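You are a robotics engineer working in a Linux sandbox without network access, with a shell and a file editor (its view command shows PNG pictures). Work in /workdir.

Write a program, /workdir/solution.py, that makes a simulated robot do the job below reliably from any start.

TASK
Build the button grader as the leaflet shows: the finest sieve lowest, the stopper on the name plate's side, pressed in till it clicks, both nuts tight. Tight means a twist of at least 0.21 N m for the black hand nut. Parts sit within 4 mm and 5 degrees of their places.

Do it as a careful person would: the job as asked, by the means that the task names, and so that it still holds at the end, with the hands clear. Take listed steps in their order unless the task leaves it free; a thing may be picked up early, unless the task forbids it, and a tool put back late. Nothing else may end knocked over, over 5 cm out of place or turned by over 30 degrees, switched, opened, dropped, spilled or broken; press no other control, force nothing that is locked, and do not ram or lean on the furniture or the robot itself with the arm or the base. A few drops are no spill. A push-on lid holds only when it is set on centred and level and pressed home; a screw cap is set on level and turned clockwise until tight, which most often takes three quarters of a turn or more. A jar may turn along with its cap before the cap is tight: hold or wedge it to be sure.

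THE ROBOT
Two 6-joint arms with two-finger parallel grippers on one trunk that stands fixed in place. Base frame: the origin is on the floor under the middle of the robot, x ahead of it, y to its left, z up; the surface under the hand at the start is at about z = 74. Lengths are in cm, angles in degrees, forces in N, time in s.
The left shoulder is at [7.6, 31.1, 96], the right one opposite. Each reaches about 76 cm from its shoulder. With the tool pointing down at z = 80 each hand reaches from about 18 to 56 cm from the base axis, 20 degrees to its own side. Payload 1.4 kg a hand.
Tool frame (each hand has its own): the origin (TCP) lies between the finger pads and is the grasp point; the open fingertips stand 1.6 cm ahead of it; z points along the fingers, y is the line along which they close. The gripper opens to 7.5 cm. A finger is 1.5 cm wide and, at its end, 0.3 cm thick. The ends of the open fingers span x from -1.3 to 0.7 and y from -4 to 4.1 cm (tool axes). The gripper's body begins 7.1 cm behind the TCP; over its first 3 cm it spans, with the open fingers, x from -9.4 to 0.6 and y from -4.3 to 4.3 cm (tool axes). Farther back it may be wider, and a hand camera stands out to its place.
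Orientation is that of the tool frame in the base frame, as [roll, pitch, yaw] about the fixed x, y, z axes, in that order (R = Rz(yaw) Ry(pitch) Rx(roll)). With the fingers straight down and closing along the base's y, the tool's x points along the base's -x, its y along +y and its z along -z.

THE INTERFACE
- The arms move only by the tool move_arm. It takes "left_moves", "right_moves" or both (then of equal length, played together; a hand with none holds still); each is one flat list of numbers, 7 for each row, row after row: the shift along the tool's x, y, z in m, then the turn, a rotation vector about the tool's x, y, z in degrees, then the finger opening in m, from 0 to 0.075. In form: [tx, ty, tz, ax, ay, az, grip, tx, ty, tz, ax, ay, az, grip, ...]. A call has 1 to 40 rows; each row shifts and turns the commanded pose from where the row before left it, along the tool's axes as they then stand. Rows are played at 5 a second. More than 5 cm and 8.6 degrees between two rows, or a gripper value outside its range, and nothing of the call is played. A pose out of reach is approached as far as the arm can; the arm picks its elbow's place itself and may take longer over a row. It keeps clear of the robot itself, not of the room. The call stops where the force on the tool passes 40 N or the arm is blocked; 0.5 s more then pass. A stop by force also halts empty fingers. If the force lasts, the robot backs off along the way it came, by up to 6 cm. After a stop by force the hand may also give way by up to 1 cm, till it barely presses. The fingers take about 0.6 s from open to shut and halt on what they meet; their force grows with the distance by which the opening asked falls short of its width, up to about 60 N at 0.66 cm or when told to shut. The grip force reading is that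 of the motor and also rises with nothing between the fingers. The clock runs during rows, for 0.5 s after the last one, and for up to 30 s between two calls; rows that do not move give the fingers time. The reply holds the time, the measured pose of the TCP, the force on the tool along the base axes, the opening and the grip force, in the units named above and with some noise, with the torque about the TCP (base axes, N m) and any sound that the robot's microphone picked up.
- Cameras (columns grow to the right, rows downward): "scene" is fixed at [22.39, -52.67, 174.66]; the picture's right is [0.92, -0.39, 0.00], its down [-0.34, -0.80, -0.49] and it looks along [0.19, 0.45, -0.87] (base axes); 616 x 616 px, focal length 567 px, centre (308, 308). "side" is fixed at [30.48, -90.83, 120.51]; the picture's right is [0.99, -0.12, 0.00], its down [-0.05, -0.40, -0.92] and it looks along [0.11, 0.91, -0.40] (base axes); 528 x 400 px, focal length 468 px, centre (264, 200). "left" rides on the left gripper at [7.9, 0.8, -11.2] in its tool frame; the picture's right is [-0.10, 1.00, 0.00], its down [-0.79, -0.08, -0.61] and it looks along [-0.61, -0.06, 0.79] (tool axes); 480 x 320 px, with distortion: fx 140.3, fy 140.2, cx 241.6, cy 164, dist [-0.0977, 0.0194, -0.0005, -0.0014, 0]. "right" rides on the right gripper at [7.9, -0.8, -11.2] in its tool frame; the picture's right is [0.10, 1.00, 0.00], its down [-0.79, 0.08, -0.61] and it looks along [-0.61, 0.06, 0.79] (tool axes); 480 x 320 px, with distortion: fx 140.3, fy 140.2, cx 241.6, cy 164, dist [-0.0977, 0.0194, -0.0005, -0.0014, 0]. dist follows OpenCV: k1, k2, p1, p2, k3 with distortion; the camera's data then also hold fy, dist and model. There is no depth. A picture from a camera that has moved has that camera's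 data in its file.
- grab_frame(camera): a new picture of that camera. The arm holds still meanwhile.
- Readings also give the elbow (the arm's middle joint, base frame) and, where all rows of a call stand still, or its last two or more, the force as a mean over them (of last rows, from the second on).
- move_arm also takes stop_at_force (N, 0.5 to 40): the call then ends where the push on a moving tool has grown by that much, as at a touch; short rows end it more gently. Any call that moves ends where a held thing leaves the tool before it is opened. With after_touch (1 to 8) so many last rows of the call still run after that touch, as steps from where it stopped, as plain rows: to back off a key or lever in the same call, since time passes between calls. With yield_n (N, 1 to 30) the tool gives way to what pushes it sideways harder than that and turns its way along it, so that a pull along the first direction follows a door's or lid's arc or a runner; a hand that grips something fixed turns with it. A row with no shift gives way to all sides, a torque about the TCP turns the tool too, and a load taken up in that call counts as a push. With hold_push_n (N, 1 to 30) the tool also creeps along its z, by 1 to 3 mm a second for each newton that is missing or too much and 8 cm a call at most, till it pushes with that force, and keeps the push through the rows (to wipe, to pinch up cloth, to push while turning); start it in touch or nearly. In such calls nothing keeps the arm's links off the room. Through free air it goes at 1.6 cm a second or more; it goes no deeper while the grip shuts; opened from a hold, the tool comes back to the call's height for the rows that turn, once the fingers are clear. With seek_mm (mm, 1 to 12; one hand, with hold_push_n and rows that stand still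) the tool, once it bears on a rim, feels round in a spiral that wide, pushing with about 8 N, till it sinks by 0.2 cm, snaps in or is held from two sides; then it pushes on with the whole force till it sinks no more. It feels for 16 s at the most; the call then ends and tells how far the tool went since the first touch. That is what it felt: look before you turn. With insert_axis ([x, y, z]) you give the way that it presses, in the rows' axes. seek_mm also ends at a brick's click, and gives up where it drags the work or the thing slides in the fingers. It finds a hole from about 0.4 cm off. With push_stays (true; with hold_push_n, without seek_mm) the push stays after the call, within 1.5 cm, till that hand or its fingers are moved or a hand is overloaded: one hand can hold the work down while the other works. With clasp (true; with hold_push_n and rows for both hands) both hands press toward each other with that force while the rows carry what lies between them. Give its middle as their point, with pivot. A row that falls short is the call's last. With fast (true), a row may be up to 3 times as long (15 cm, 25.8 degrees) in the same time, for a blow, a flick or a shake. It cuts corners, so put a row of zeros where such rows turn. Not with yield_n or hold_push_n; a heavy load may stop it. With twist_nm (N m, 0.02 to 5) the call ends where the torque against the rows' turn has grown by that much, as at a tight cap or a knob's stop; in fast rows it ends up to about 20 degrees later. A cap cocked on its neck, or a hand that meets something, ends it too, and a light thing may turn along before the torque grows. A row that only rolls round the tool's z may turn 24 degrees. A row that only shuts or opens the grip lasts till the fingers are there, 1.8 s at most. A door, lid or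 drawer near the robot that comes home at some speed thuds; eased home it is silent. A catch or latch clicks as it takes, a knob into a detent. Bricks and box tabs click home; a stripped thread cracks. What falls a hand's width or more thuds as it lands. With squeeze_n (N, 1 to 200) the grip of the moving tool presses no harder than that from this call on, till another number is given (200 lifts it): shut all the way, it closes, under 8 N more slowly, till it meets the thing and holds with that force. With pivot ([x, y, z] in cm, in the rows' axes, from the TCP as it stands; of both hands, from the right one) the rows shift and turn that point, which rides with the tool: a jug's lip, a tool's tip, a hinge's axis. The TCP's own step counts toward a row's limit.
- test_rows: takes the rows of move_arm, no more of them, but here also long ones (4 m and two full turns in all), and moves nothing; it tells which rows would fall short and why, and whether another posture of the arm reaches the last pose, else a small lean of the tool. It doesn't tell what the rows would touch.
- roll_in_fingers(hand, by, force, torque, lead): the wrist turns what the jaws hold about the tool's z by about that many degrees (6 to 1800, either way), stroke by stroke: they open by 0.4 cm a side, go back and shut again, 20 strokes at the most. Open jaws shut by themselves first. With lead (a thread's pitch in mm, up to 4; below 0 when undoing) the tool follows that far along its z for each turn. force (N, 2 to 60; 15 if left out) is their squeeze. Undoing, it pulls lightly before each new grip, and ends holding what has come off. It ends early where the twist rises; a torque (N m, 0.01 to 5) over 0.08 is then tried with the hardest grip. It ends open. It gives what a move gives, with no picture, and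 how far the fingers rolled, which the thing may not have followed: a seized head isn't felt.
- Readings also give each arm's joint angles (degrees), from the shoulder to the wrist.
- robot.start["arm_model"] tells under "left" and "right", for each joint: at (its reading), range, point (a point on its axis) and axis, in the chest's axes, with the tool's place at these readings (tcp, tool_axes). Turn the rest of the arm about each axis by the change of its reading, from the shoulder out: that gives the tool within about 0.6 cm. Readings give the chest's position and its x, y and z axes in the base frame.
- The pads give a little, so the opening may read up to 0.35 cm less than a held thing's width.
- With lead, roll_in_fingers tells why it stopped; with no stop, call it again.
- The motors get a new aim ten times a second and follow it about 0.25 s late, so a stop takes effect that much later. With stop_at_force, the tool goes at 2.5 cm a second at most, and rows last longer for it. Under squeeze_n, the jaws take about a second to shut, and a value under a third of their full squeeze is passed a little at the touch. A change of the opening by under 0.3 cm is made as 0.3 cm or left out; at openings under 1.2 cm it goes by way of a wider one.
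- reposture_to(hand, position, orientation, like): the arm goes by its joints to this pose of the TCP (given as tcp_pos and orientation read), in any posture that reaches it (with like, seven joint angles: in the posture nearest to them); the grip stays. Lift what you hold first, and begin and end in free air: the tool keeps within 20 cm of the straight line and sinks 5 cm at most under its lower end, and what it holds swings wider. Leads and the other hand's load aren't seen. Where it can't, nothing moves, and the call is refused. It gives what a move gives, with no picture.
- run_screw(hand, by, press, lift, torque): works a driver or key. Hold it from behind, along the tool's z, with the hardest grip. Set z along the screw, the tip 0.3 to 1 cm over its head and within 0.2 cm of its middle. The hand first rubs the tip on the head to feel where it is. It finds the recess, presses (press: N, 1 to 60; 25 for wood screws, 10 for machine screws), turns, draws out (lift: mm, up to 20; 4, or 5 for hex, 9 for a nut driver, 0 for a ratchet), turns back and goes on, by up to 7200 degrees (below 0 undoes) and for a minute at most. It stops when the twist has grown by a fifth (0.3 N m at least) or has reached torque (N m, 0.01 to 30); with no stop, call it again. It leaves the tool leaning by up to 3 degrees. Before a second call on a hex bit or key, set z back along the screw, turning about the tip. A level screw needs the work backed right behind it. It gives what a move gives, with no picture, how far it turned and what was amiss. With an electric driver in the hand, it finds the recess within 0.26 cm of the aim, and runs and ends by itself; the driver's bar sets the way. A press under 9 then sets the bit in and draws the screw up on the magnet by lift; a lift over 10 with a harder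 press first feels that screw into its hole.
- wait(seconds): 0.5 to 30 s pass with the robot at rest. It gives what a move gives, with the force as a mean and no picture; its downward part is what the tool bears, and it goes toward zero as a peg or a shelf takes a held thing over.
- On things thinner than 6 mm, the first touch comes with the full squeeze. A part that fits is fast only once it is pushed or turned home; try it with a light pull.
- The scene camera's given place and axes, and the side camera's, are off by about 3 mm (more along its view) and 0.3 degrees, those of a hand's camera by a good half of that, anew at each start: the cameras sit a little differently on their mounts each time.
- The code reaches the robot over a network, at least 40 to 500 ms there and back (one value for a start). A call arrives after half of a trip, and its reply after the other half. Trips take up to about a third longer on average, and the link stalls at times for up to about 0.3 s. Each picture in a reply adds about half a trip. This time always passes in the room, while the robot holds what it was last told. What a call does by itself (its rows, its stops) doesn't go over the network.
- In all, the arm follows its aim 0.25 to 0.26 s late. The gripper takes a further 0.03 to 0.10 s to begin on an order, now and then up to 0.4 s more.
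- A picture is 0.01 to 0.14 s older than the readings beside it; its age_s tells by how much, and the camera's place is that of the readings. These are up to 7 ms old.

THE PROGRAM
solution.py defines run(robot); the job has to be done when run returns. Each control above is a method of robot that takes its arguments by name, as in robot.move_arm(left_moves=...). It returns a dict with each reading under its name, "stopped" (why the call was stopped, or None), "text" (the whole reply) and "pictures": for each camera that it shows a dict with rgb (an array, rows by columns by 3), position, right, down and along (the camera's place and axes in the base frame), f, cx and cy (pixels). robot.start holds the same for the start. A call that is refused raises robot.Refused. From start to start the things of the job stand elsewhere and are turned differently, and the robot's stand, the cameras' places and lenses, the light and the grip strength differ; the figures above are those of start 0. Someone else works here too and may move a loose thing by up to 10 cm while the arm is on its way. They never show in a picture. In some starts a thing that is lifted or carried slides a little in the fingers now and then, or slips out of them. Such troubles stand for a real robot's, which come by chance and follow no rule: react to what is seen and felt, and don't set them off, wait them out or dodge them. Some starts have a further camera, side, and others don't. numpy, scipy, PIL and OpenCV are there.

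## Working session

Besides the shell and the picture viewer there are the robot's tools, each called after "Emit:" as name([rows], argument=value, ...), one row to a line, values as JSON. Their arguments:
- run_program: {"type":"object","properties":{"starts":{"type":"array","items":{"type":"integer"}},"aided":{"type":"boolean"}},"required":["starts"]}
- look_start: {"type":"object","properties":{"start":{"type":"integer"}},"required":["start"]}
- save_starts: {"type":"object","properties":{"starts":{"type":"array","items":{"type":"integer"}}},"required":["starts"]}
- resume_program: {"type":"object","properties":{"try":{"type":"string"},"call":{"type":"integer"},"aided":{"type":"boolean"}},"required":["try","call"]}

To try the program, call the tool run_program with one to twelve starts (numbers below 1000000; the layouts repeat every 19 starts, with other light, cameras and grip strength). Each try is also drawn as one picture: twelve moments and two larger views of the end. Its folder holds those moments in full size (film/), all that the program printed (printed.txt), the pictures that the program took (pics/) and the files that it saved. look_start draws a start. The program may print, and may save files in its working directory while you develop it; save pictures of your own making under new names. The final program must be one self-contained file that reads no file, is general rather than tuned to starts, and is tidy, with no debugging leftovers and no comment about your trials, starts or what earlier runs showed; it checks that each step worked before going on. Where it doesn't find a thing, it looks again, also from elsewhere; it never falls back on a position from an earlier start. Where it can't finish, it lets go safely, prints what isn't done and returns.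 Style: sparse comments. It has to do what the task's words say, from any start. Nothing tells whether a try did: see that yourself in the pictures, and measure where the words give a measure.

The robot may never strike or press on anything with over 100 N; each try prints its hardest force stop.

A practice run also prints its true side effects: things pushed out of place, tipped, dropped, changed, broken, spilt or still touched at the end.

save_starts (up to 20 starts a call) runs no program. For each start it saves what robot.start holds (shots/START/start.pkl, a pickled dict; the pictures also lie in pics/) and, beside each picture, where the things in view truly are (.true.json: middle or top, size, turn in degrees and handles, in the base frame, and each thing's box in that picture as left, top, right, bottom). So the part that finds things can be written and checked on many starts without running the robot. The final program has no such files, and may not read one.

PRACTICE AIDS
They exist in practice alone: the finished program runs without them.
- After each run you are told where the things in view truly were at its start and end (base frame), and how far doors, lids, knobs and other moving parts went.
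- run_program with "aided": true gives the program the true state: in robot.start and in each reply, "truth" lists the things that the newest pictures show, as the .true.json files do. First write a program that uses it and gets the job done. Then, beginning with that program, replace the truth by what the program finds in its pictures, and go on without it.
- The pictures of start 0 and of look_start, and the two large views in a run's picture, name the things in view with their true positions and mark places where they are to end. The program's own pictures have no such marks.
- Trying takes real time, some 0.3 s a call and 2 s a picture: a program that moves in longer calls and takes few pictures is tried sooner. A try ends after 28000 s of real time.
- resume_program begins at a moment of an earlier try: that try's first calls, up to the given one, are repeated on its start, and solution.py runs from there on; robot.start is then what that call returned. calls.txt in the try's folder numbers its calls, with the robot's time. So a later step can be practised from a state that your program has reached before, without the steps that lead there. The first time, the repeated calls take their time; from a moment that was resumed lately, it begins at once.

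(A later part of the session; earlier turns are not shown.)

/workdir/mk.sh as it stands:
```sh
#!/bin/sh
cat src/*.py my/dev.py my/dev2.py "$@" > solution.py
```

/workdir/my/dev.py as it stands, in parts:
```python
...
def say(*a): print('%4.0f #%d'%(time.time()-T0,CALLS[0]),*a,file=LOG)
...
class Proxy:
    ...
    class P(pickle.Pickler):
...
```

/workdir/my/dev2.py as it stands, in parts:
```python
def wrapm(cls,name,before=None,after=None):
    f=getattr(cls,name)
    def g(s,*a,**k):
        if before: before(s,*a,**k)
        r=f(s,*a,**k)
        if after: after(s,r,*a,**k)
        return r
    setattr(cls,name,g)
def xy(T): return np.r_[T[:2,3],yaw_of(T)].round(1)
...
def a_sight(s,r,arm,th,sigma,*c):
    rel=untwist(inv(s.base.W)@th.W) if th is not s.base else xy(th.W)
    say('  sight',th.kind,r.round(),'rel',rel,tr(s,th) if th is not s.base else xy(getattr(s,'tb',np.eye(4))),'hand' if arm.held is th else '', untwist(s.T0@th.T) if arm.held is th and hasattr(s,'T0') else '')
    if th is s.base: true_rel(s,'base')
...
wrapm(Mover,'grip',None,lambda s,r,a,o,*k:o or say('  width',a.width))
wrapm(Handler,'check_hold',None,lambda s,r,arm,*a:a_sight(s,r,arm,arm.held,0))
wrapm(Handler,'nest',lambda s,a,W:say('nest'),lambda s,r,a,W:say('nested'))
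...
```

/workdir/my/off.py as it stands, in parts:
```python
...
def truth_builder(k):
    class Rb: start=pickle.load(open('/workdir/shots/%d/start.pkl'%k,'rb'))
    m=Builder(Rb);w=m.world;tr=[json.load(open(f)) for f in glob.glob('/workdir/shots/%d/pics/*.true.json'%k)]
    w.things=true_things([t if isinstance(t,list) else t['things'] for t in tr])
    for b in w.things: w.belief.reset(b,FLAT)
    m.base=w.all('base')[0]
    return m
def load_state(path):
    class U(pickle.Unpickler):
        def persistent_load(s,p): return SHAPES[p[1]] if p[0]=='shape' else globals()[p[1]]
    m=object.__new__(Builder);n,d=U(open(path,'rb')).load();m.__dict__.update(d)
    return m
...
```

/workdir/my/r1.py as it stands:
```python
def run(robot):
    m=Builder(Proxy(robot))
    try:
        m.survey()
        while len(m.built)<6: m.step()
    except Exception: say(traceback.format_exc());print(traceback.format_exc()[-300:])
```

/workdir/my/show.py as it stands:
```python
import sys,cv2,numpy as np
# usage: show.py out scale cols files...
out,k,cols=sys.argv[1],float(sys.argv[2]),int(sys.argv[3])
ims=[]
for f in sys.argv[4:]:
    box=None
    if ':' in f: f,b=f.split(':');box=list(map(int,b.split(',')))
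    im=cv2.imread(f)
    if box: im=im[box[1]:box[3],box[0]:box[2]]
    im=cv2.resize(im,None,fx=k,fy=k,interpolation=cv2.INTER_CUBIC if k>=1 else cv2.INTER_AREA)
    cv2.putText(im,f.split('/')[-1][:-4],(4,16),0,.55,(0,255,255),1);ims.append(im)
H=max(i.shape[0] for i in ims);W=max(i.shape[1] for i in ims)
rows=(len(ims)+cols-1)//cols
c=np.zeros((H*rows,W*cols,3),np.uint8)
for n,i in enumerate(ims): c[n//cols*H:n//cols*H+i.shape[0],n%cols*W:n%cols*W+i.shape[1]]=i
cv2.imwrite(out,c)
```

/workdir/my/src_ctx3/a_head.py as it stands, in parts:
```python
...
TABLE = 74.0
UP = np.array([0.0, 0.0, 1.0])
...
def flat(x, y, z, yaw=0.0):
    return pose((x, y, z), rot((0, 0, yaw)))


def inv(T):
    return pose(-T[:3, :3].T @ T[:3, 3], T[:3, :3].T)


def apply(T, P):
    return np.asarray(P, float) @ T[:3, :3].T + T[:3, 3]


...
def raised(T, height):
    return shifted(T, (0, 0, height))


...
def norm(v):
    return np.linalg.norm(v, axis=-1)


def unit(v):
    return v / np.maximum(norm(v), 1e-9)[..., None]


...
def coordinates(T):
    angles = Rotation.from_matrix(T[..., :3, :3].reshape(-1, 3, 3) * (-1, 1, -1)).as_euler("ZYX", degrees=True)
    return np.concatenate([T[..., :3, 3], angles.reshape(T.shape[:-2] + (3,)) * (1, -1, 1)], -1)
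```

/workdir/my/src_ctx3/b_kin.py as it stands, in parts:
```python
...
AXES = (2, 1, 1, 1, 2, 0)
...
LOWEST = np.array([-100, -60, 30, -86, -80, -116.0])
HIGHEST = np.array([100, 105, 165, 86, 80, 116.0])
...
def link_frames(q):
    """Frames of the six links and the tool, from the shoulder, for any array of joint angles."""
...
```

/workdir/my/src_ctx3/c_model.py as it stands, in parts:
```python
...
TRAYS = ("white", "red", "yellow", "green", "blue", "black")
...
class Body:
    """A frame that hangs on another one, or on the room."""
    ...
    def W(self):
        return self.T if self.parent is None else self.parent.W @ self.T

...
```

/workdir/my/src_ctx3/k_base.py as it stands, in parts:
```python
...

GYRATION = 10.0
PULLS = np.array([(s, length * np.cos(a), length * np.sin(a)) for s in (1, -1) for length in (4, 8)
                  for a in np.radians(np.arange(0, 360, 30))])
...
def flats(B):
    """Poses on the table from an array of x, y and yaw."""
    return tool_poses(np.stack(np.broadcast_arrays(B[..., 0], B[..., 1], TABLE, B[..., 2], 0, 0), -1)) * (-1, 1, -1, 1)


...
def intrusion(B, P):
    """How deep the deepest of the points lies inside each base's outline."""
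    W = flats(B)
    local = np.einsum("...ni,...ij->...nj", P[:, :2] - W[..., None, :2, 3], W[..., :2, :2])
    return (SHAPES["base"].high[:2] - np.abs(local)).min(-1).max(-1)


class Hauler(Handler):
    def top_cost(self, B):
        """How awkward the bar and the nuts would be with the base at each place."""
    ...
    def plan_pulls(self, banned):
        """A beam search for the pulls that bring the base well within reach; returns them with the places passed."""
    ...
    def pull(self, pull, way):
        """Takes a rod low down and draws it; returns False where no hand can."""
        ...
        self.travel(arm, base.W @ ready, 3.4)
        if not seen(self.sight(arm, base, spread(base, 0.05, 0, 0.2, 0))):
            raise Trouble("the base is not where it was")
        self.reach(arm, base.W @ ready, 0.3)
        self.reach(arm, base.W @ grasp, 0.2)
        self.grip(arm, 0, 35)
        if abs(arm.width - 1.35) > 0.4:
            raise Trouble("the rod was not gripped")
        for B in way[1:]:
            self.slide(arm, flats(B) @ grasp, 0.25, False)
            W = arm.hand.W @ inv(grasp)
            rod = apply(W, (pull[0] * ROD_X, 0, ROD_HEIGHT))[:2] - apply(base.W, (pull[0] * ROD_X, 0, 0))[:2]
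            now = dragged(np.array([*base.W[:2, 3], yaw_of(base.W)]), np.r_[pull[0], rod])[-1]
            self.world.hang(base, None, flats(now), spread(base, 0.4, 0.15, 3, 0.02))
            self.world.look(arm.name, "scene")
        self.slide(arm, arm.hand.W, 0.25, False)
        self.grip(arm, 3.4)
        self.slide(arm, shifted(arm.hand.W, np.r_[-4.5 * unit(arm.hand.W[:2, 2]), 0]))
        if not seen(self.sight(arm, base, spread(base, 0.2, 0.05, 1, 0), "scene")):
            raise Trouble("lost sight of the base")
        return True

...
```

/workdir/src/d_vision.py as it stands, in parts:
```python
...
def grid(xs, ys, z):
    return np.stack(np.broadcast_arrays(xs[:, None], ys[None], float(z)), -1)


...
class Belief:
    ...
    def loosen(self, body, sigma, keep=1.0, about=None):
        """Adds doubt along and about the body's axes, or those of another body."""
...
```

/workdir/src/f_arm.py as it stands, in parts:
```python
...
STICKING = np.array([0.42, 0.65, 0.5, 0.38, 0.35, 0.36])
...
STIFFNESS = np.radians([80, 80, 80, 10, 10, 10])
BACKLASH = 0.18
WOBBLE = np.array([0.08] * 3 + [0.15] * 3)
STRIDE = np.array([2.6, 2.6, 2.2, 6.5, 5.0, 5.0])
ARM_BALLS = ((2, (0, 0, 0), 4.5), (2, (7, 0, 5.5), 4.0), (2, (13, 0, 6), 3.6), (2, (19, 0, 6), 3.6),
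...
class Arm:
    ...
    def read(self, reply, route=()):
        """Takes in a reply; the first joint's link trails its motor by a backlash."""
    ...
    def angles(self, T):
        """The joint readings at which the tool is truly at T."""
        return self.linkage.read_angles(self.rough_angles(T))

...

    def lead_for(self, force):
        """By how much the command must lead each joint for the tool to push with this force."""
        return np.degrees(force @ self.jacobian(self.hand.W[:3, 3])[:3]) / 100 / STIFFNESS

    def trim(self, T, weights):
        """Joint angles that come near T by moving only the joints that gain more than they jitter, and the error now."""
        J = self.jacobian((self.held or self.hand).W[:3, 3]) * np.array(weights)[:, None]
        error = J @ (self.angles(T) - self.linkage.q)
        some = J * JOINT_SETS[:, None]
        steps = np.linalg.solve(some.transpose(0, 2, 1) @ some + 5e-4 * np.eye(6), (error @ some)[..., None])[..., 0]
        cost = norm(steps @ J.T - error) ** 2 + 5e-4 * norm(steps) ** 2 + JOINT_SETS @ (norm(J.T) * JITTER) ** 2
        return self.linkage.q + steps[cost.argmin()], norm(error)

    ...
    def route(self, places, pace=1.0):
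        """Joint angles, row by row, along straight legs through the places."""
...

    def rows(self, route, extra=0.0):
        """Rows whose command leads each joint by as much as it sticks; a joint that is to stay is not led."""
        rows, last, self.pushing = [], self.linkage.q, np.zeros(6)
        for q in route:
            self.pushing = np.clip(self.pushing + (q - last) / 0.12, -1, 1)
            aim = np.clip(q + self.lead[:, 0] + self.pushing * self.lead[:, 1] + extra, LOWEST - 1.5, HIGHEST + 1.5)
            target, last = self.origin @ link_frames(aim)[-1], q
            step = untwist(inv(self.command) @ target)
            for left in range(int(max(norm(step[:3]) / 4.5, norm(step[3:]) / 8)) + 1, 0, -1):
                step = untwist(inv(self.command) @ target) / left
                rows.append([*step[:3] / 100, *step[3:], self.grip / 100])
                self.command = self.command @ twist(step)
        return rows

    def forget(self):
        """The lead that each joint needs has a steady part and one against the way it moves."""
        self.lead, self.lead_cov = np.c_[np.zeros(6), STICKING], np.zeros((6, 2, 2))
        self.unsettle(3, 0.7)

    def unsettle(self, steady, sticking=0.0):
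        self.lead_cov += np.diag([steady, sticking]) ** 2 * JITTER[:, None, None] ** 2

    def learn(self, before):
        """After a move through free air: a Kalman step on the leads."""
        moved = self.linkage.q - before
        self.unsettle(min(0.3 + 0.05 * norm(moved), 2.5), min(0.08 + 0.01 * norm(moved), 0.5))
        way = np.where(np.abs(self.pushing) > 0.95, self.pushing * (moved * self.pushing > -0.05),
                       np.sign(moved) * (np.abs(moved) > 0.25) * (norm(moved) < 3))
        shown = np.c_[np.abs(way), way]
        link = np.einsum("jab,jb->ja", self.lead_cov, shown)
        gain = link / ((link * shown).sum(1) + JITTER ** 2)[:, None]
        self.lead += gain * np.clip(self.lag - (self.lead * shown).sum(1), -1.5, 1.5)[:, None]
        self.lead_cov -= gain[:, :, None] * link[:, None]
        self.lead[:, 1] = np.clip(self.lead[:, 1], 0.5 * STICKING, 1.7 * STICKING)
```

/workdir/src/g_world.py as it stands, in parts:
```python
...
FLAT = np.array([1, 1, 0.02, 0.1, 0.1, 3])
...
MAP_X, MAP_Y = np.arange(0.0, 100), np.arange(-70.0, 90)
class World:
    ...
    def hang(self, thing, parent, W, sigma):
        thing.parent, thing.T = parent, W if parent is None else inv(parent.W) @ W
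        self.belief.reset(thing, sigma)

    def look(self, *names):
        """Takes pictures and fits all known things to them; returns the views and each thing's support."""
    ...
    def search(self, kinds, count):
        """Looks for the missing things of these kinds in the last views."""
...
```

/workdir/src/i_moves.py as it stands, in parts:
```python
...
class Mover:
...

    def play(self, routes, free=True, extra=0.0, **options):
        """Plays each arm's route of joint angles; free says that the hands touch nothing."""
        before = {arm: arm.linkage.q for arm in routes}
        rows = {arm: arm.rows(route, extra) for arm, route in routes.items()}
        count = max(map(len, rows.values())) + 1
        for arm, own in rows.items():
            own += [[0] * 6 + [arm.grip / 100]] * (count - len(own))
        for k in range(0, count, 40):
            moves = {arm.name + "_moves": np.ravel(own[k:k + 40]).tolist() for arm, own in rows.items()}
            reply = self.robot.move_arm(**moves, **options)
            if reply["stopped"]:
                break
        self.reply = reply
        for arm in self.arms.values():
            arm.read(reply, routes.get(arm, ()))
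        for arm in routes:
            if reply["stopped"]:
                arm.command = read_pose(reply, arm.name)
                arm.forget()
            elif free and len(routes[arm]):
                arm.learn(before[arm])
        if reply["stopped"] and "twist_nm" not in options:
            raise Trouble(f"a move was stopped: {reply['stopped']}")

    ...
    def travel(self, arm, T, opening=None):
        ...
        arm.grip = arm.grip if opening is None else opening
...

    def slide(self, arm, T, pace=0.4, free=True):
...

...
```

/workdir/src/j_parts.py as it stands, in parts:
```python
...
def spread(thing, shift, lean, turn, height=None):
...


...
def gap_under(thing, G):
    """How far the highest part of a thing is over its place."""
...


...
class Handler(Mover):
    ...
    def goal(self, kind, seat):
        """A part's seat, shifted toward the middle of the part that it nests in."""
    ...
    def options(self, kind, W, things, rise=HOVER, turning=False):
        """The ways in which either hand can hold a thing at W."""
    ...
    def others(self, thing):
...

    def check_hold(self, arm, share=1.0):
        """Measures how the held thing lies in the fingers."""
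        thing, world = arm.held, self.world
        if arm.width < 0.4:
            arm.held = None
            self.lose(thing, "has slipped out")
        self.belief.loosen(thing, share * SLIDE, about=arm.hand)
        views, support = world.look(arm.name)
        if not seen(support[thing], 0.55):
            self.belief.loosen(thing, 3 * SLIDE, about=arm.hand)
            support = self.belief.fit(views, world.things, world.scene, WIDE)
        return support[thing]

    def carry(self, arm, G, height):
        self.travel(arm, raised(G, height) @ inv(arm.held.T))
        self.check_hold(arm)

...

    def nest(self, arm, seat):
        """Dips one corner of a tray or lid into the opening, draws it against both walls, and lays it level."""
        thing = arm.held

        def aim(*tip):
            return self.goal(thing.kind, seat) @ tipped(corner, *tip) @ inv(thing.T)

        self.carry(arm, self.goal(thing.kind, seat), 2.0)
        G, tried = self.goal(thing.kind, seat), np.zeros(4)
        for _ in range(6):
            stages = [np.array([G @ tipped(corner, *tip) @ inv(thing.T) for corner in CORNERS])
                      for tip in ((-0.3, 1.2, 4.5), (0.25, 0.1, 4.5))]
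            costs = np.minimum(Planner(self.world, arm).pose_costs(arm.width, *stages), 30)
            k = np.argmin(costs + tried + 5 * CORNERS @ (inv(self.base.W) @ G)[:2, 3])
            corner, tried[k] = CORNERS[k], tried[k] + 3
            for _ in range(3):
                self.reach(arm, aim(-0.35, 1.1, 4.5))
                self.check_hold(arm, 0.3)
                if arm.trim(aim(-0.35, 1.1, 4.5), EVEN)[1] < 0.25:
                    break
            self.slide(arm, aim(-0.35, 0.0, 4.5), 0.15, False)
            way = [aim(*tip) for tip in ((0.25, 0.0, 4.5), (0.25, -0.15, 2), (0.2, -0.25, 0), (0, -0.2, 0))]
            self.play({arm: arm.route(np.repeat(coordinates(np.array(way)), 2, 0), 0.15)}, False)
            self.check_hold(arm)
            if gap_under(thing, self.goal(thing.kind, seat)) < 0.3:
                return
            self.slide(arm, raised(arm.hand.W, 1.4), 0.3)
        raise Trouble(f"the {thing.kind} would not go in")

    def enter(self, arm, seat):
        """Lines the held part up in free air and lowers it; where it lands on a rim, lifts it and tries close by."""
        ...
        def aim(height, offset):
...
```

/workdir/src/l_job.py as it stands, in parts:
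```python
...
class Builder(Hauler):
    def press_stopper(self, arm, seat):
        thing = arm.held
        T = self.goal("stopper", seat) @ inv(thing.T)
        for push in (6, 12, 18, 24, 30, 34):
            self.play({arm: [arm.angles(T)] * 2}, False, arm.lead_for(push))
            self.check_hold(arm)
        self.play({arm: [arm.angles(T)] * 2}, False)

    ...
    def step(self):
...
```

```bash
cd /workdir && cut -c1-175 runs/023_start7/log.txt | head -42; ls runs/023_start7 | head -30 | tr '\n' ' '
```

```text
  43 #30 STATE step0
  43 #30 == white
  45 #30 detour white 9.1
  45 #30 pick white [74.7 45.2 17.8] left 11.0 (45, 1, -3)
  50 #32   sight white [315. 238.] rel [-40.45  17.27  -0.16  -0.04  -0.17  23.03] TRUE [-40.47  17.44   0.  ] -67.0 0  
  51 #33     reach 1 err [-0.16 -0.04  0.06] lead [ 0.08 -0.03  0.38  0.1   0.01  0.04] [0.34 0.67 0.25 0.34 0.29 0.45]
  51 #34   sight white [292. 183.] rel [-40.47  17.27  -0.16  -0.05  -0.17  23.2 ] TRUE [-40.47  17.44   0.  ] -67.0 0  
  54 #40     reach 6 err [0.08 0.02 0.17] lead [0.08 0.27 0.37 0.54 0.01 0.04] [0.34 0.71 0.25 0.29 0.29 0.45]
  55 #42   width 0.75
  56 #43   sight white [235. 137.] rel [-40.41  17.46  -0.16  -0.06  -0.22  22.09] TRUE [-40.37  17.35   0.  ] -67.0 0  
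  58 #45   sight white [237. 118.] rel [-39.79  15.99   0.63  -4.23  -1.48  21.6 ] TRUE [-39.84  15.89   0.8 ] -67.0 4 hand [ 0.21  0.16 -0.3  -0.73 -0.59 -1.66]
  58 #45 nest
  71 #48   sight white [231. 174.] rel [-0.22 -0.54  4.83 -1.33  0.38 -0.78] TRUE [-0.34 -0.73  4.9 ] -89.0 2 hand [ 0.2   0.15 -0.3  -0.78 -0.63 -2.02]
  72 #49     reach 1 err [ 0.07 -0.01  0.  ] lead [ 0.   -0.92  0.4  -1.74  0.22 -0.36] [0.33 0.99 0.35 0.33 0.26 0.47]
  73 #50   sight white [218. 156.] rel [ 0.29  0.36  4.86  2.8  -2.66 -0.37] TRUE [0.09 0.11 4.9 ] -89.0 3 hand [ 0.2   0.16 -0.28 -0.56 -0.54 -1.99]
  78 #53   sight white [190. 166.] rel [-0.07  0.4   3.74  1.36 -0.41  0.29] TRUE [-0.22  0.18  3.8 ] -88.0 2 hand [ 0.2   0.16 -0.3  -0.79 -0.55 -2.19]
  80 #55     reach 1 err [-0.11  0.06 -0.05] lead [ 0.02 -0.63  0.06 -1.61  0.11 -0.24] [0.32 0.83 0.51 0.41 0.2  0.54]
  81 #56   sight white [232. 173.] rel [-0.39 -0.44  4.83 -3.21  3.21  0.16] TRUE [-0.45 -0.54  4.9 ] -88.0 5 hand [ 0.2   0.16 -0.29 -0.72 -0.57 -2.19]
  86 #59   sight white [160. 141.] rel [-0.04  0.18  3.58  0.74  0.97 -0.68] TRUE [-0.1  -0.01  3.6 ] -89.0 2 hand [ 0.21  0.07 -0.27 -0.53 -0.51 -2.37]
  88 #61     reach 1 err [ 0.02 -0.01  0.23] lead [ 0.02 -0.62  0.11 -1.89  0.13 -0.15] [0.32 0.83 0.5  0.37 0.21 0.57]
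  89 #62   sight white [231. 174.] rel [-0.5   0.37  5.02  1.34  2.92  0.28] TRUE [-0.62  0.15  5.  ] -88.0 4 hand [ 0.21  0.11 -0.29 -0.62 -0.54 -2.3 ]
  95 #65   sight white [191. 166.] rel [ 0.08  0.47  3.7   0.98 -0.12 -0.07] TRUE [-0.02  0.2   3.7 ] -88.0 2 hand [ 0.21  0.15 -0.28 -0.67 -0.68 -2.33]
  97 #68     reach 2 err [0.02 0.04 0.04] lead [ 0.02 -0.47 -0.29 -1.44  0.24 -0.16] [0.32 0.82 0.54 0.41 0.23 0.57]
  98 #69   sight white [233. 176.] rel [-0.48 -0.29  4.89 -2.73  3.41 -0.28] TRUE [-0.56 -0.45  4.9 ] -88.0 5 hand [ 0.21  0.16 -0.29 -0.6  -0.72 -2.27]
 103 #72   sight white [162. 139.] rel [-0.02  0.19  3.59  1.01  1.07 -0.69] TRUE [-0.1  -0.01  3.6 ] -89.0 2 hand [ 0.22  0.07 -0.26 -0.43 -0.76 -2.42]
 105 #75     reach 2 err [0.06 0.04 0.14] lead [ 0.02 -0.51 -0.25 -1.46 -0.06 -0.21] [0.32 0.83 0.52 0.28 0.38 0.5 ]
 106 #76   sight white [224. 163.] rel [ 0.41  0.33  4.94  2.74 -2.37 -0.4 ] TRUE [0.19 0.12 5.  ] -88.0 3 hand [ 0.21  0.12 -0.27 -0.35 -0.69 -2.4 ]
 111 #79   sight white [226. 171.] rel [-0.11  0.71  3.78  1.03 -0.16  0.29] TRUE [-0.24  0.48  3.8 ] -88.0 2 hand [ 0.23  0.12 -0.3  -0.61 -0.61 -2.43]
 114 #84     reach 4 err [ 0.19 -0.07  0.17] lead [ 0.02 -0.56 -0.17 -1.43 -0.08 -0.22] [0.32 0.84 0.49 0.29 0.37 0.5 ]
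 116 #85   sight white [232. 174.] rel [-0.26  0.41  4.82  1.44  3.93 -0.33] TRUE [-0.32  0.17  4.9 ] -88.0 5 hand [ 0.22  0.15 -0.3  -0.55 -0.64 -2.34]
 121 #88   sight white [193. 168.] rel [ 0.08  0.4   3.69  0.81 -0.45  0.09] TRUE [-0.12  0.19  3.7 ] -88.0 1 hand [ 0.22  0.18 -0.3  -0.57 -0.67 -2.35]
 122 #89 Traceback (most recent call last):
  File "solution.py", line 1781, in run
    while len(m.built)<6: m.step()
                          ~~~~~~^^
  File "solution.py", line 1748, in g
    r=f(s,*a,**k)
  File "solution.py", line 1680, in step
    self.install(kind, seat)
    ~~~~~~~~~~~~^^^^^^^^^^^^
  File "solution.py", line 1623, in install
    (self.nest if kind in TRAYS + ("lid",) else self.enter)(arm, seat)
calls.txt film film.png log.txt o0032_left.jpg o0034_left.jpg o0043_left.jpg o0045_left.jpg o0048_left.jpg o0050_left.jpg o0053_left.jpg o0056_left.jpg o0059_left.jpg o0062_left.jpg o0065_left.jpg o0069_left.jpg o0072_left.jpg o0076_left.jpg o0079_left.jpg o0085_left.jpg o0088_left.jpg pics printed.txt solution.py step0.pkl 
```

```bash
cd /workdir && R=runs/023_start7; python3 my/show.py my/p.png 0.68 2 $R/o0050_left.jpg $R/o0053_left.jpg $R/o0056_left.jpg $R/o0059_left.jpg
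```

```text
(no output)
```

View /workdir/my/p.png

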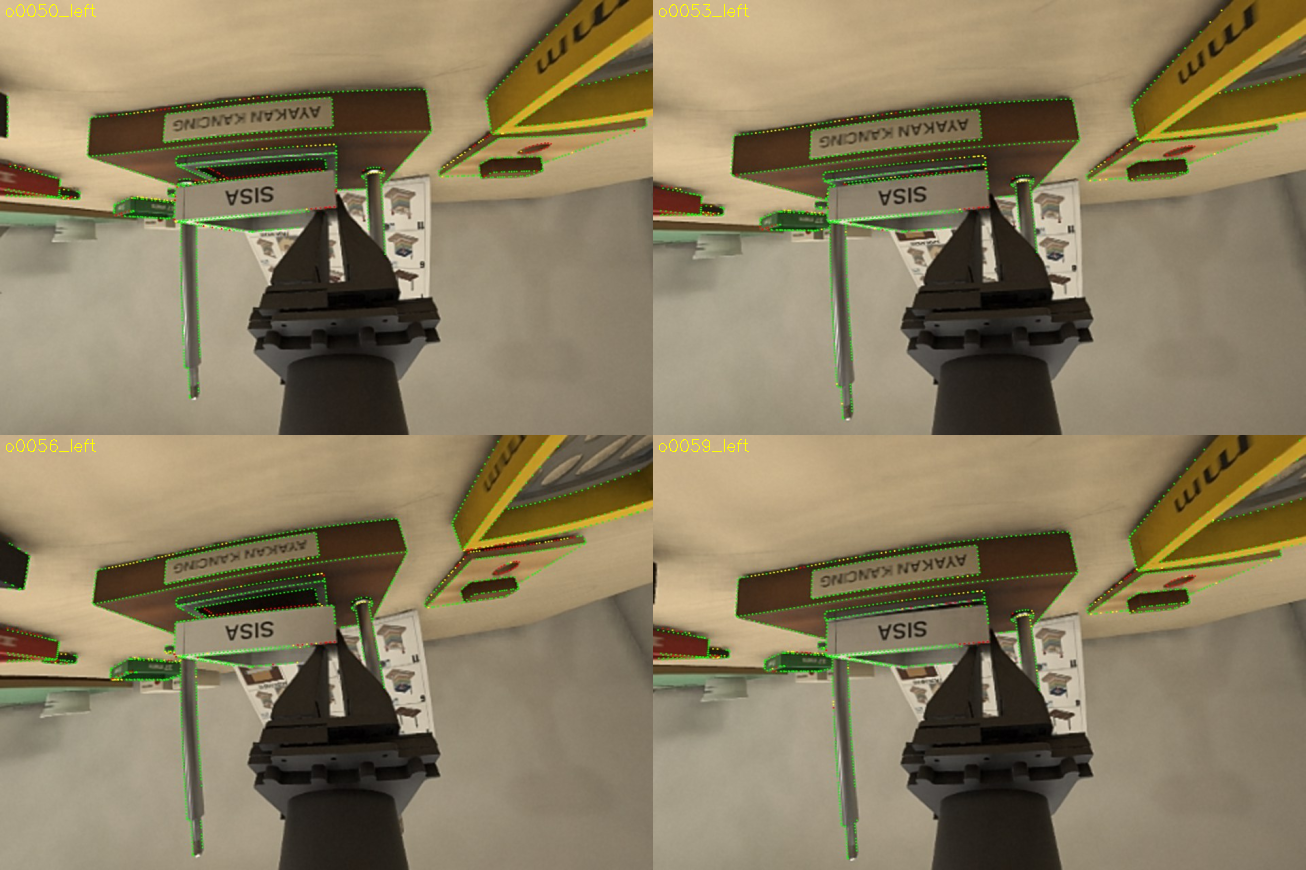

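```bash
cd /workdir && cat > my/ed.py <<'EOF'
def sub(f,a,b):
    s=open(f).read();assert s.count(a)==1,(f,a,s.count(a));open(f,'w').write(s.replace(a,b))
def cut(f,a,b,new):
    s=open(f).read();i=s.index(a);j=s.index(b,i) if b else len(s);open(f,'w').write(s[:i]+new+s[j:])
EOF
python3 - <<'EOF'
exec(open('my/ed.py').read())
f='src/f_arm.py'
cut(f,'    def lead_for','    def trim','''    def lead_for(self, q, force):
        """By how much the command must lead each joint for the tool to bear its load and push with this force."""
        frames = np.array(link_frames(q))
        axes, points = frames[np.arange(6), :3, AXES], frames[:6, :3, 3]
        moments = np.cross(frames[6, :3, 3] - points, force)
        if self.held:
            moments += np.cross(apply(frames[6], self.held.T[:3, 3]) - points, WEIGHTS.get(self.held.kind, 0.15) * UP)
        return (axes * moments).sum(1) / 100 / STIFFNESS

''')
sub(f,'BACKLASH = 0.18\n','BACKLASH = 0.18\nWEIGHTS = dict(dict.fromkeys(TRAYS, 1.2), lid=1.0, bar=1.2)\n')
sub(f,'def rows(self, route, extra=0.0):','def rows(self, route, force):')
sub(f,'''            aim = np.clip(q + self.lead[:, 0] + self.pushing * self.lead[:, 1] + extra, LOWEST - 1.5, HIGHEST + 1.5)
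            target, last = self.origin @ link_frames(aim)[-1], q
''','''            aim = q + self.lead[:, 0] + self.pushing * self.lead[:, 1] + self.lead_for(q, force)
            target, last = self.origin @ link_frames(np.clip(aim, LOWEST - 1.5, HIGHEST + 1.5))[-1], q
''')
sub(f,'def learn(self, before):','def learn(self, before, force):')
sub(f,'''        self.lead += gain * np.clip(self.lag - (self.lead * shown).sum(1), -1.5, 1.5)[:, None]
''','''        surprise = self.lag - self.lead_for(self.linkage.q, force) - (self.lead * shown).sum(1)
        self.lead += gain * np.clip(surprise, -1.5, 1.5)[:, None]
''')
f='src/i_moves.py'
sub(f,'free=True, extra=0.0, **options','free=True, force=(0, 0, 0), **options')
sub(f,'arm.rows(route, extra)','arm.rows(route, force)')
sub(f,'arm.learn(before[arm])','arm.learn(before[arm], force)')
f='src/l_job.py'
sub(f,'arm.lead_for(push))','-push * UP)')
f='src/j_parts.py'
sub(f,'def check_hold(self, arm, share=1.0):','def check_hold(self, arm, *cameras, share=1.0):')
sub(f,'views, support = world.look(arm.name)','views, support = world.look(arm.name, *cameras)')
sub(f,'self.check_hold(arm, 0.3)','self.check_hold(arm, "scene", share=0.3)')
sub(f,'''        self.travel(arm, raised(G, height) @ inv(arm.held.T))
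        self.check_hold(arm)''','''        self.travel(arm, raised(G, height) @ inv(arm.held.T))
        self.check_hold(arm, "scene")''')
sub(f,'''            way = [aim(*tip) for tip in ((0.25, 0.0, 4.5), (0.25, -0.15, 2), (0.2, -0.25, 0), (0, -0.2, 0))]
            self.play({arm: arm.route(np.repeat(coordinates(np.array(way)), 2, 0), 0.15)}, False)
            self.check_hold(arm)
            if gap_under(thing, self.goal(thing.kind, seat)) < 0.3:
                return
''','''            way = [aim(*tip) for tip in ((0.25, 0.0, 4.5), (0.25, -0.15, 2), (0.2, -0.25, 0), (0, -0.2, 0))]
            self.play({arm: arm.route(np.repeat(coordinates(np.array(way)), 2, 0), 0.15)}, False)
            for wiggled in (False, True):
                self.check_hold(arm, "scene")
                if gap_under(thing, self.goal(thing.kind, seat)) < 0.3:
                    return
                if not wiggled:
                    self.wiggle(arm, raised(self.goal(thing.kind, seat), -0.15), 0.4, 2.5)
''')
sub(f,'    def nest(','''    def wiggle(self, arm, G, radius, turn, rows=24):
        """Leads the held thing round a place in a dying spiral."""
        k = np.arange(rows + 1)
        ways = np.c_[radius * np.cos(0.8 * k), radius * np.sin(0.8 * k), 0 * k, turn * np.sin(1.15 * k)] * (1 - k[:, None] / rows)
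        self.play({arm: [arm.angles(G @ flat(*way) @ inv(arm.held.T)) for way in ways]}, False)

    def nest(''')
f='my/dev2.py'
sub(f,"lambda s,r,arm,*a:a_sight(s,r,arm,arm.held,0))","lambda s,r,arm,*a,**k:a_sight(s,r,arm,arm.held,0))\nwrapm(Handler,'wiggle',lambda s,*a:say('wiggle'))")
EOF
./mk.sh my/r1.py
```

```text
(no output)
```

Emit:
run_program(starts=[7], aided=true)

```text
start 7: the program ran to its end; ended at 424 s after 217 calls; force stops 0; side effects: none; picture: runs/024_start7/film.png
truly, at the start (base frame, cm): grader base middle [53.4, 6.1, 86.4], turned -95.0 degrees; white catch pan middle [74.3, 44.9, 75.5], turned -162.0 degrees; red sieve middle [45.9, -27.4, 75.5], turned -113.0 degrees; yellow sieve middle [42.8, 28.0, 75.5], turned -88.0 degrees; green sieve middle [71.6, -32.3, 75.5], turned 110.0 degrees; blue sieve middle [45.1, 47.7, 75.5], turned -3.0 degrees; black sieve middle [35.7, -8.0, 75.5], turned -30.0 degrees; wooden lid middle [58.7, 31.8, 75.5], turned -92.0 degrees; cross bar middle [31.7, 22.8, 74.6], turned -97.0 degrees; rubber buffer middle [43.4, -45.6, 74.5], turned 180.0 degrees; rubber buffer middle [64.2, -18.0, 74.5], turned 89.0 degrees; orange stopper middle [38.5, 13.2, 75.1], turned -122.0 degrees; black hand nut middle [33.4, 5.9, 74.8], turned 8.0 degrees; black hand nut middle [57.3, -32.1, 74.8], turned 16.0 degrees
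truly, at the end (base frame, cm): grader base middle [53.4, 6.1, 86.4], turned -95.0 degrees; white catch pan middle [53.4, 6.1, 78.8], turned 175.0 degrees; red sieve middle [53.4, 6.1, 81.3], turned -5.0 degrees; yellow sieve middle [53.5, 6.2, 83.8], turned 175.0 degrees; green sieve middle [53.4, 6.1, 86.3], turned 175.0 degrees; blue sieve middle [53.3, 6.0, 88.8], turned -95.0 degrees; black sieve middle [53.3, 6.1, 91.3], turned -95.0 degrees; wooden lid middle [58.7, 31.8, 75.5], turned -92.0 degrees; cross bar middle [31.7, 22.8, 74.6], turned -97.0 degrees; rubber buffer middle [43.4, -45.6, 74.5], turned 180.0 degrees; rubber buffer middle [64.2, -18.0, 74.5], turned 89.0 degrees; orange stopper middle [38.5, 13.2, 75.1], turned -122.0 degrees; black hand nut middle [33.4, 5.9, 74.8], turned 8.0 degrees; black hand nut middle [57.3, -32.1, 74.8], turned 16.0 degrees; leaflet middle [81.1, 7.7, 87.3], turned -76.0 degrees
```

```bash
cd /workdir && cat > my/lg.sh <<'EOF'
#!/bin/sh
# compact log view: lg.sh run [from] [count]
sed -e 's/  */ /g' -e 's/\[ /[/g' -e 's/ \]/]/g' -e 's/0\.\([0-9]\)/.\1/g;s/\([1-9]\)\.\([0-9][0-9]*\)X/\1.\2/' runs/$1*/log.txt
EOF
cat > my/lg.py <<'EOF'
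import sys,re,glob
# lg.py run [exclude-regex] [from-call] [to-call]
f=sorted(glob.glob('/workdir/runs/%s*/log.txt'%sys.argv[1]))[0]
ex=sys.argv[2] if len(sys.argv)>2 else '^$';a=int(sys.argv[3]) if len(sys.argv)>3 else 0;b=int(sys.argv[4]) if len(sys.argv)>4 else 1e9
n=0
for l in open(f):
    m=re.match(r' *\d+ #(\d+)',l)
    if m: n=int(m[1]);l=l[l.index('#'):]
    if re.search(ex,l) or not a<=n<=b or re.match(r'\s+[~^]+$',l): continue
    l=re.sub(r' +',' ',l.rstrip());l=l.replace('[ ','[').replace(' ]',']');l=re.sub(r'(?<!\d)0\.(?=\d)','.',l);l=re.sub(r'-?(?<!\d)0\.(?!\d)','0',l);l=re.sub(r'(\d)\.(?!\d)',r'\1',l)
    print(l[:200])
EOF
python3 my/lg.py 024 'reach|STATE' | head -90
```

```text
#30 == white
#30 detour white 9.1
#30 pick white [74.7 45.2 17.9] left 11.0 (45, 1, -3)
#32 sight white [318 235] rel [-40.51 17.22 -.16 -.04 -.19 23.22] TRUE [-40.47 17.44 0] -67.0 0
#34 sight white [290 181] rel [-40.51 17.18 -.15 -.06 -.18 23.34] TRUE [-40.47 17.44 0] -67.0 0
#42 width .75
#43 sight white [249 156] rel [-40.53 17.36 -.15 -.06 -.21 22.52] TRUE [-40.37 17.35 0] -67.0 0
#45 sight white [259 149] rel [-40.63 17.58 3.23 .14 -.73 22.05] TRUE [-40.37 17.35 3.3] -67.0 0 hand [.04 .43 -.28 .46 -.58 -1.03]
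#45 nest
#49 sight white [441 351] rel [.09 0 5.4 -.07 .51 .4] TRUE [.1 .01 5.4] -89.0 1 hand [-.01 .21 -.26 .25 -.09 -.58]
#52 sight white [427 337] rel [.1 .37 4.82 2.55 -2.81 .18] TRUE [.07 .31 4.8] -89.0 3 hand [-.01 .21 -.25 .29 -.01 -.46]
#55 sight white [431 338] rel [.26 .41 4.91 2.55 -3.39 .38] TRUE [.17 .32 4.9] -89.0 4 hand [-.01 .2 -.26 .2 0 -.39]
#59 sight white [390 333] rel [.04 .05 3.36 .55 -.3 .35] TRUE [.1 .01 3.3] -90.0 0 hand [-.02 .18 -.27 .33 -.08 -.16]
#59 nested
#59 let_go
#63 sight white [248 210] rel [.07 .1 3.33 .28 -.48 .29] TRUE [.1 .01 3.3] -90.0 0
#63 == red
#63 pick red [46.3 -27.2 67.1] right 3.0 (30, 1, 0)
#66 sight red [364 331] rel [34.06 -4.45 .13 .22 -.15 -107.76] TRUE [34.03 -4.55 0] -18.0 0
#68 sight red [357 329] rel [34.07 -4.45 .13 .27 -.16 -107.78] TRUE [34.03 -4.55 0] -18.0 0
#71 width .72
#72 sight red [327 288] rel [34.09 -4.43 .13 .3 -.22 -107.4] TRUE [34.03 -4.55 0] -18.0 0
#74 sight red [326 299] rel [34.15 -4.57 3.91 .32 -1.15 -107.69] TRUE [34.13 -4.64 3.8] -18.0 1 hand [.02 .06 -.07 .26 -.25 -.35]
#74 nest
#78 sight red [417 350] rel [-.16 .21 8.18 .4 0 .3] TRUE [-.02 .2 8.2] 90.0 0 hand [-.06 .07 -.11 .17 -.15 -.31]
#83 sight red [435 377] rel [.52 .57 7.3 3.1 -3.11 .01] TRUE [.56 .45 7.3] 90.0 4 hand [-.01 .07 -.11 .14 -.22 -.24]
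#88 sight red [432 364] rel [.27 .48 7.36 2.76 -2.55 .42] TRUE [.37 .33 7.4] 90.0 4 hand [-.01 .07 -.1 .08 -.19 -.18]
#92 sight red [428 367] rel [-.14 -.05 5.85 .11 .25 .38] TRUE [-.09 -.11 5.8] 90.0 0 hand [0 .05 -.11 .07 -.22 0]
#92 nested
#92 let_go
#96 sight red [285 253] rel [-.14 -.04 5.81 .07 .02 .44] TRUE [-.09 -.11 5.8] 90.0 0
#96 == yellow
#96 pick yellow [43.2 28.3 1.9] left 2.0 (20, -1, 0)
#99 sight yellow [367 348] rel [-20.91 -12.59 -.05 -.11 -.16 96.88] TRUE [-20.89 -12.47 0] 7.0 0
#101 sight yellow [355 322] rel [-20.92 -12.58 -.05 -.11 -.16 96.88] TRUE [-20.89 -12.47 0] 7.0 0
#105 width .72
#106 sight yellow [328 305] rel [-20.94 -12.56 -.04 -.08 -.16 96.87] TRUE [-20.89 -12.47 0] 7.0 0
#108 sight yellow [327 305] rel [-20.91 -12.16 4.08 .32 -.56 96.84] TRUE [-20.93 -12.07 4.1] 7.0 0 hand [-.03 .08 .02 .09 .13 .26]
#108 nest
#111 sight yellow [472 413] rel [.08 -.03 10.72 .1 -.1 -.06] TRUE [.1 .01 10.7] -90.0 0 hand [0 .06 .01 -.02 .11 .16]
#114 sight yellow [458 385] rel [-.61 -.4 9.9 -3.12 2.98 .46] TRUE [-.47 -.34 9.9] -90.0 4 hand [-.03 .06 .02 -.11 .16 .08]
#118 sight yellow [464 411] rel [.04 .14 8.4 .5 -.36 .4] TRUE [.09 .11 8.4] -90.0 1 hand [-.03 .06 .03 -.06 .17 .06]
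#118 nested
#118 let_go
#122 sight yellow [315 286] rel [.03 .15 8.34 .05 -.27 .4] TRUE [.09 .11 8.3] -90.0 0
#122 == green
#122 pick green [72.1 -32.1 19.8] right 7.0 (40, 1, -1.5)
#125 sight green [343 284] rel [36.56 21.69 .11 .14 -.19 -64.74] TRUE [36.67 21.48 0] -155.0 0
#129 sight green [323 252] rel [36.65 21.64 .11 .16 -.22 -64.9] TRUE [36.67 21.48 0] -155.0 0
#133 width .72
#134 sight green [275 205] rel [36.62 21.52 .12 .25 -.37 -64.04] TRUE [36.67 21.48 0] -155.0 0
#136 sight green [277 234] rel [36.64 21.68 3.85 .27 -.26 -64.97] TRUE [36.67 21.48 3.7] -155.0 0 hand [.13 .02 .22 .04 -.24 -.04]
#136 nest
#140 sight green [391 294] rel [-.09 .11 12.84 .02 -2.3 .6] TRUE [-.01 .1 12.8] -90.0 2 hand [.2 .02 -.01 -.13 -2.71 .02]
#146 sight green [395 303] rel [.28 .58 12.29 1.07 -3.6 .48] TRUE [.26 .52 12.2] -90.0 3 hand [.2 .02 -.02 -.14 -2.75 .08]
#150 sight green [375 300] rel [-.19 .1 10.94 .04 .41 .34] TRUE [-.11 .09 10.9] -90.0 1 hand [.2 .01 -.03 -.19 -2.71 .04]
#150 nested
#150 let_go
#154 sight green [267 221] rel [-.17 .12 10.85 -.04 -.24 .38] TRUE [-.11 .09 10.8] -90.0 0
#154 == blue
#154 pick blue [45.5 48 -3.4] left 2.3 (20, -1, 0)
#157 sight blue [363 339] rel [-40.64 -12.05 -.14 -.12 -.21 91.83] TRUE [-40.72 -11.89 0] 92.0 0
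#159 sight blue [357 327] rel [-40.63 -12.03 -.14 -.1 -.2 91.79] TRUE [-40.72 -11.89 0] 92.0 0
#163 width .72
#164 sight blue [327 303] rel [-40.73 -12.02 -.13 .02 -.1 91.77] TRUE [-40.82 -11.9 0] 92.0 0
#166 sight blue [327 303] rel [-40.9 -11.76 4.05 .76 -.08 91.96] TRUE [-40.94 -11.61 4.2] 92.0 0 hand [-.14 .07 -.06 .25 .46 .11]
#166 nest
#170 sight blue [481 430] rel [-.03 .17 15.71 .08 -.38 .03] TRUE [-.02 .2 15.6] .0 0 hand [-.14 .04 -.05 -.05 .34 -.01]
#174 sight blue [494 434] rel [-.69 .48 14.93 3.1 3.24 .51] TRUE [-.53 .35 14.9] .0 5 hand [-.16 .04 -.06 -.06 .38 -.04]
#178 sight blue [476 426] rel [-.01 -.04 13.35 .12 -.08 -.07] TRUE [.11 -.09 13.3] .0 0 hand [-.19 .03 -.05 -.11 .46 -.13]
#178 nested
#178 let_go
#182 sight blue [323 295] rel [0 -.03 13.33 -.15 -.09 .07] TRUE [.11 -.09 13.3] .0 0
#182 == black
#182 pick black [36.1 -7.8 59.9] left 2.6 (20, -1, 0)
#184 sight black [361 330] rel [15.73 -16.39 .08 -.2 -.29 65.18] TRUE [15.59 -16.4 0] 65.0 0
#186 sight black [360 332] rel [15.74 -16.39 .08 -.22 -.26 65.21] TRUE [15.59 -16.4 0] 65.0 0
#189 width .75
#190 sight black [324 302] rel [15.72 -16.33 .08 -.2 -.21 65.35] TRUE [15.59 -16.4 0] 65.0 0
#192 sight black [326 295] rel [15.68 -16.26 3.43 .72 -1.97 65.19] TRUE [15.59 -16.4 3.3] 65.0 2 hand [.14 .04 -.3 -.37 -1.89 -.37]
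#192 nest
#195 sight black [521 411] rel [-.12 .06 17.51 .14 -.36 .54] TRUE [-.1 -.01 17.5] .0 0 hand [.11 .02 -.78 -.47 -2.05 -.03]
#202 sight black [537 405] rel [.36 .41 17.64 .81 -1.37 -.31] TRUE [.37 .33 17.6] -1.0 2 hand [.12 .02 -.79 -.44 -2.13 -.05]
#209 sight black [533 396] rel [.39 .51 17.51 .79 -1.55 .41] TRUE [.46 .44 17.5] .0 2 hand [.12 .02 -.8 -.43 -2.12 -.08]
#213 sight black [516 423] rel [-.06 -.11 15.88 .33 -.1 -.02] TRUE [.01 -.1 15.8] .0 0 hand [.12 .01 -.79 -.47 -2.07 -.07]
#213 nested
#213 let_go
#217 sight black [345 302] rel [-.01 -.06 15.81 -.15 -.16 -.12] TRUE [.01 -.1 15.8] .0 0
```

```bash
cd /workdir && export OMP_NUM_THREADS=1 OPENBLAS_NUM_THREADS=1 && cat > my/w1.py <<'EOF'
exec(open('/workdir/my/off.py').read())
for k in range(19):
    m=truth_builder(k);w=m.world;P=grid(MAP_X,MAP_Y,TABLE);b=m.base.W
    w.table=np.minimum(P[...,0]-min(t.W[0,3] for t in w.things)+3,b[0,3]+18-P[...,0])
    t0=time.time();p,way=m.plan_pulls([])
    hit=[t for t in m.loose if len(p) and intrusion(way[1:],apply(t.W,t.shape.points)).max()>-1.2]
    print(k,way[0].round(),way[-1].round(),m.top_cost(way[[0,-1]]).round(1),PULLS[p].round().astype(int).tolist(),[t.kind for t in hit],'%.1fs'%(time.time()-t0),end=' ')
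    w.hang(m.base,None,flats(way[-1]),FLAT);bad=[]
    for t in m.loose:
        if t in hit: continue
        o=m.options(t.kind,t.W,[x for x in m.others(t) if x not in hit]);c=min((e[0] for e in o.values()),default=99)
        if c>6: bad.append((t.kind,round(c)))
    print(bad)
EOF
python3 my/w1.py
```

```text
0 [ 49.  15. -84.] [ 40.  14. -84.] [11.2  2.4] [[1, -8, 0], [-1, -8, 0]] [] 3.0s []
1 [ 45.   9. 177.] [ 34.   4. 210.] [9.1 0.8] [[1, -4, 0], [1, 0, -8], [-1, -7, 4], [-1, 0, -4]] ['black', 'bar'] 1.7s []
2 [  43.   13. -172.] [  34.    3. -144.] [5.3 0.3] [[1, -4, -7], [1, -4, -7]] ['red', 'black', 'bar'] 1.5s [('stopper', 99)]
3 [ 46.   6. -90.] [  41.    6. -112.] [7.4 1.9] [[1, -8, 0]] ['bar'] 1.6s []
4 [  58.   -1. -100.] [ 43.   1. -86.] [35.6  2.2] [[-1, -8, 0], [1, -8, 0], [-1, -8, 0], [1, -3, 2]] ['bar', 'buffer'] 1.7s []
5 [ 53.  17. -91.] [  43.    8. -119.] [22.9  1.6] [[1, -8, 0], [1, -7, -4], [1, 0, -4]] ['bar', 'buffer'] 1.6s [('white', 99)]
6 [60. 10. 39.] [45. -0. 84.] [40.5  2.9] [[-1, -2, -3], [1, -8, 0], [1, -7, -4], [1, -4, 0]] ['black', 'bar', 'stopper'] 1.3s []
7 [ 53.   6. -95.] [  43.    4. -111.] [26.2  1. ] [[1, -8, 0], [-1, -7, -4], [1, -2, 3]] ['black', 'stopper'] 1.7s []
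8 [ 39.  20. -95.] [  35.    1. -114.] [6.2 0.2] [[1, -4, -7], [-1, 0, -8], [-1, 0, -4]] ['black'] 1.7s []
9 [ 44.  14. -83.] [ 42.  14. -72.] [4.1 2.6] [[-1, -4, 0]] [] 1.8s []
10 [ 60.   8. -95.] [  43.    6. -118.] [39.9  1.9] [[1, -7, 4], [1, -8, 0], [-1, -7, -4], [-1, -3, 2]] ['lid', 'stopper'] 3.4s [('bar', 99)]
11 [ 54.  10. 179.] [ 42.   6. 232.] [16.8  1.4] [[1, -8, 0], [1, 0, -8], [-1, -4, 7], [1, 0, -4]] ['black', 'bar'] 2.5s []
12 [ 49.   6. -83.] [  43.    2. -103.] [10.8  2. ] [[1, -8, 0], [-1, -2, -3]] ['yellow'] 3.3s []
13 [ 50.  11. -91.] [  44.    7. -112.] [21.   2.3] [[1, -8, 0], [-1, -2, -3]] ['bar'] 2.5s []
14 [ 52.   6. -91.] [  42.    2. -110.] [24.5  1.7] [[1, -8, 0], [1, -3, -2], [-1, -4, 0]] ['red', 'bar', 'stopper'] 2.1s []
15 [ 53.   8. -94.] [ 43.  -3. -80.] [27.4  1.3] [[-1, -4, -7], [1, -7, -4], [-1, -8, 0]] ['red', 'black'] 1.6s []
16 [ 49.   5. -88.] [  39.    3. -131.] [10.5  1.6] [[1, -8, 0], [1, -8, 0]] ['black', 'bar'] 2.1s []
17 [48. 15. 87.] [38. -4. 69.] [16.   0.4] [[-1, -4, -7], [1, -4, -7], [-1, -7, -4]] ['red', 'black'] 1.8s []
18 [ 49.   4. -97.] [  42.    2. -109.] [19.8  1.9] [[1, -8, 0], [-1, -4, 0]] ['black', 'bar'] 1.8s []
```

```bash
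cd /workdir && python3 - <<'EOF'
exec(open('my/ed.py').read())
f='src/f_arm.py'
sub(f,'''            aim = q + self.lead[:, 0] + self.pushing * self.lead[:, 1] + self.lead_for(q, force)
''','''            self.force += unit(force - self.force) * min(norm(force - self.force), 3.0)
            aim = q + self.lead[:, 0] + self.pushing * self.lead[:, 1] + self.lead_for(q, self.force)
''')
sub(f,'def learn(self, before, force):','def learn(self, before):')
sub(f,'self.lead_for(self.linkage.q, force)','self.lead_for(self.linkage.q, self.force)')
sub(f,'''        self.lead, self.lead_cov = np.c_[np.zeros(6), STICKING], np.zeros((6, 2, 2))
''','''        self.lead, self.lead_cov, self.force = np.c_[np.zeros(6), STICKING], np.zeros((6, 2, 2)), np.zeros(3)
''')
f='src/i_moves.py'
sub(f,'arm.learn(before[arm], force)','arm.learn(before[arm])')
f='src/k_base.py'
sub(f,'GYRATION = 10.0\n','GYRATION, DRAG = 10.0, 6.0\n')
sub(f,'''        for B in way[1:]:
            self.slide(arm, flats(B) @ grasp, 0.25, False)
''','''        lead = arm.lead.copy()
        for B in way[1:]:
            arm.unsettle(2)
            self.play({arm: arm.route([coordinates(flats(B) @ grasp)], 0.25)}, force=DRAG * unit(np.r_[pull[1:], 0]))
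''')
sub(f,'''        self.slide(arm, arm.hand.W, 0.25, False)
''','''        arm.lead = lead
        self.play({arm: [arm.linkage.q] * 3}, False)
''')
f='src/j_parts.py'
sub(f,'''                if gap_under(thing, self.goal(thing.kind, seat)) < 0.3:
                    return
''','''                if gap_under(thing, self.goal(thing.kind, seat)) < 0.3:
                    return self.centre(arm, seat)
''')
sub(f,'    def nest(','''    def centre(self, arm, seat):
        """Works the stack into line by its top part, which the hand holds."""
        stack = [thing for thing in self.built if thing.kind in TRAYS]
        for _ in range(3):
            worst = max((thing.T[:2, 3] for thing in stack + [Body(inv(self.base.W) @ arm.held.W)]), key=norm)
            if norm(worst) < 0.24:
                break
            G = self.base.W @ raised(seat, -0.1)
            self.slide(arm, G @ flat(*-0.45 * unit(worst) * min(len(stack) / 5, 1), 0) @ inv(arm.held.T), 0.1, False)
            self.wiggle(arm, G, 0.06 * len(stack), 0, 16)
            self.loosen_stack(0.15)
            self.check_hold(arm, "scene")

    def loosen_stack(self, shift):
        for thing in self.built:
            self.belief.loosen(thing, spread(thing, shift, 0, 4 * shift, 0))

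    def nest(''')
sub(f,'''            for wiggled in (False, True):
''','''            for wiggled in (False, True):
                self.loosen_stack(0.05)
''')
f='src/k_base.py'
sub(f,'''            self.world.look(arm.name, "scene")
''','''            self.loosen_stack(0.05)
            self.world.look(arm.name, "scene")
''')
open('my/dev2.py','a').write('''def show_stack(s):
    t={x['name'].split()[0]:x for x in s.robot.truth if 'box' not in x['name']}
    if 'grader' not in t: return
    b=t['grader'];W=flat(*b['centre'][:2],TABLE,b['yaw']);n=[{'lid':'wooden'}.get(x.kind,x.kind) for x in s.built if x.kind in TRAYS+('lid',)]
    say('  stack true',xy(W),*[apply(inv(W),t[k]['centre'])[:2].round(1) for k in n if k in t],'est',*[x.T[:2,3].round(1) for x in s.built[:7]])
wrapm(Hauler,'pull',None,lambda s,*a:show_stack(s))
wrapm(Handler,'centre',lambda s,*a:show_stack(s),lambda s,*a:show_stack(s))
''')
EOF
cat > my/res.sh <<'EOF'
#!/bin/sh
# res.sh run state nbuilt : builds a resume program and prints the call number
D=$(ls -d /workdir/runs/$1* | head -1)
cat > /workdir/my/r2.py <<EOT
def run(robot):
    m=load_state(Builder,Proxy(robot),'$D/$2.pkl')
    try:
        ${4:-pass}
        while len(m.built)<$3: m.step()
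    except Exception: say(traceback.format_exc());print(traceback.format_exc()[-300:])
EOT
cd /workdir && ./mk.sh my/r2.py; basename $D; grep "STATE $2\$" $D/log.txt
EOF
chmod +x my/res.sh; my/res.sh 024 step5 7 "[setattr(a,'force',np.zeros(3)) for a in m.arms.values()]"
```

```text
024_start7
 252 #182 STATE step5
```

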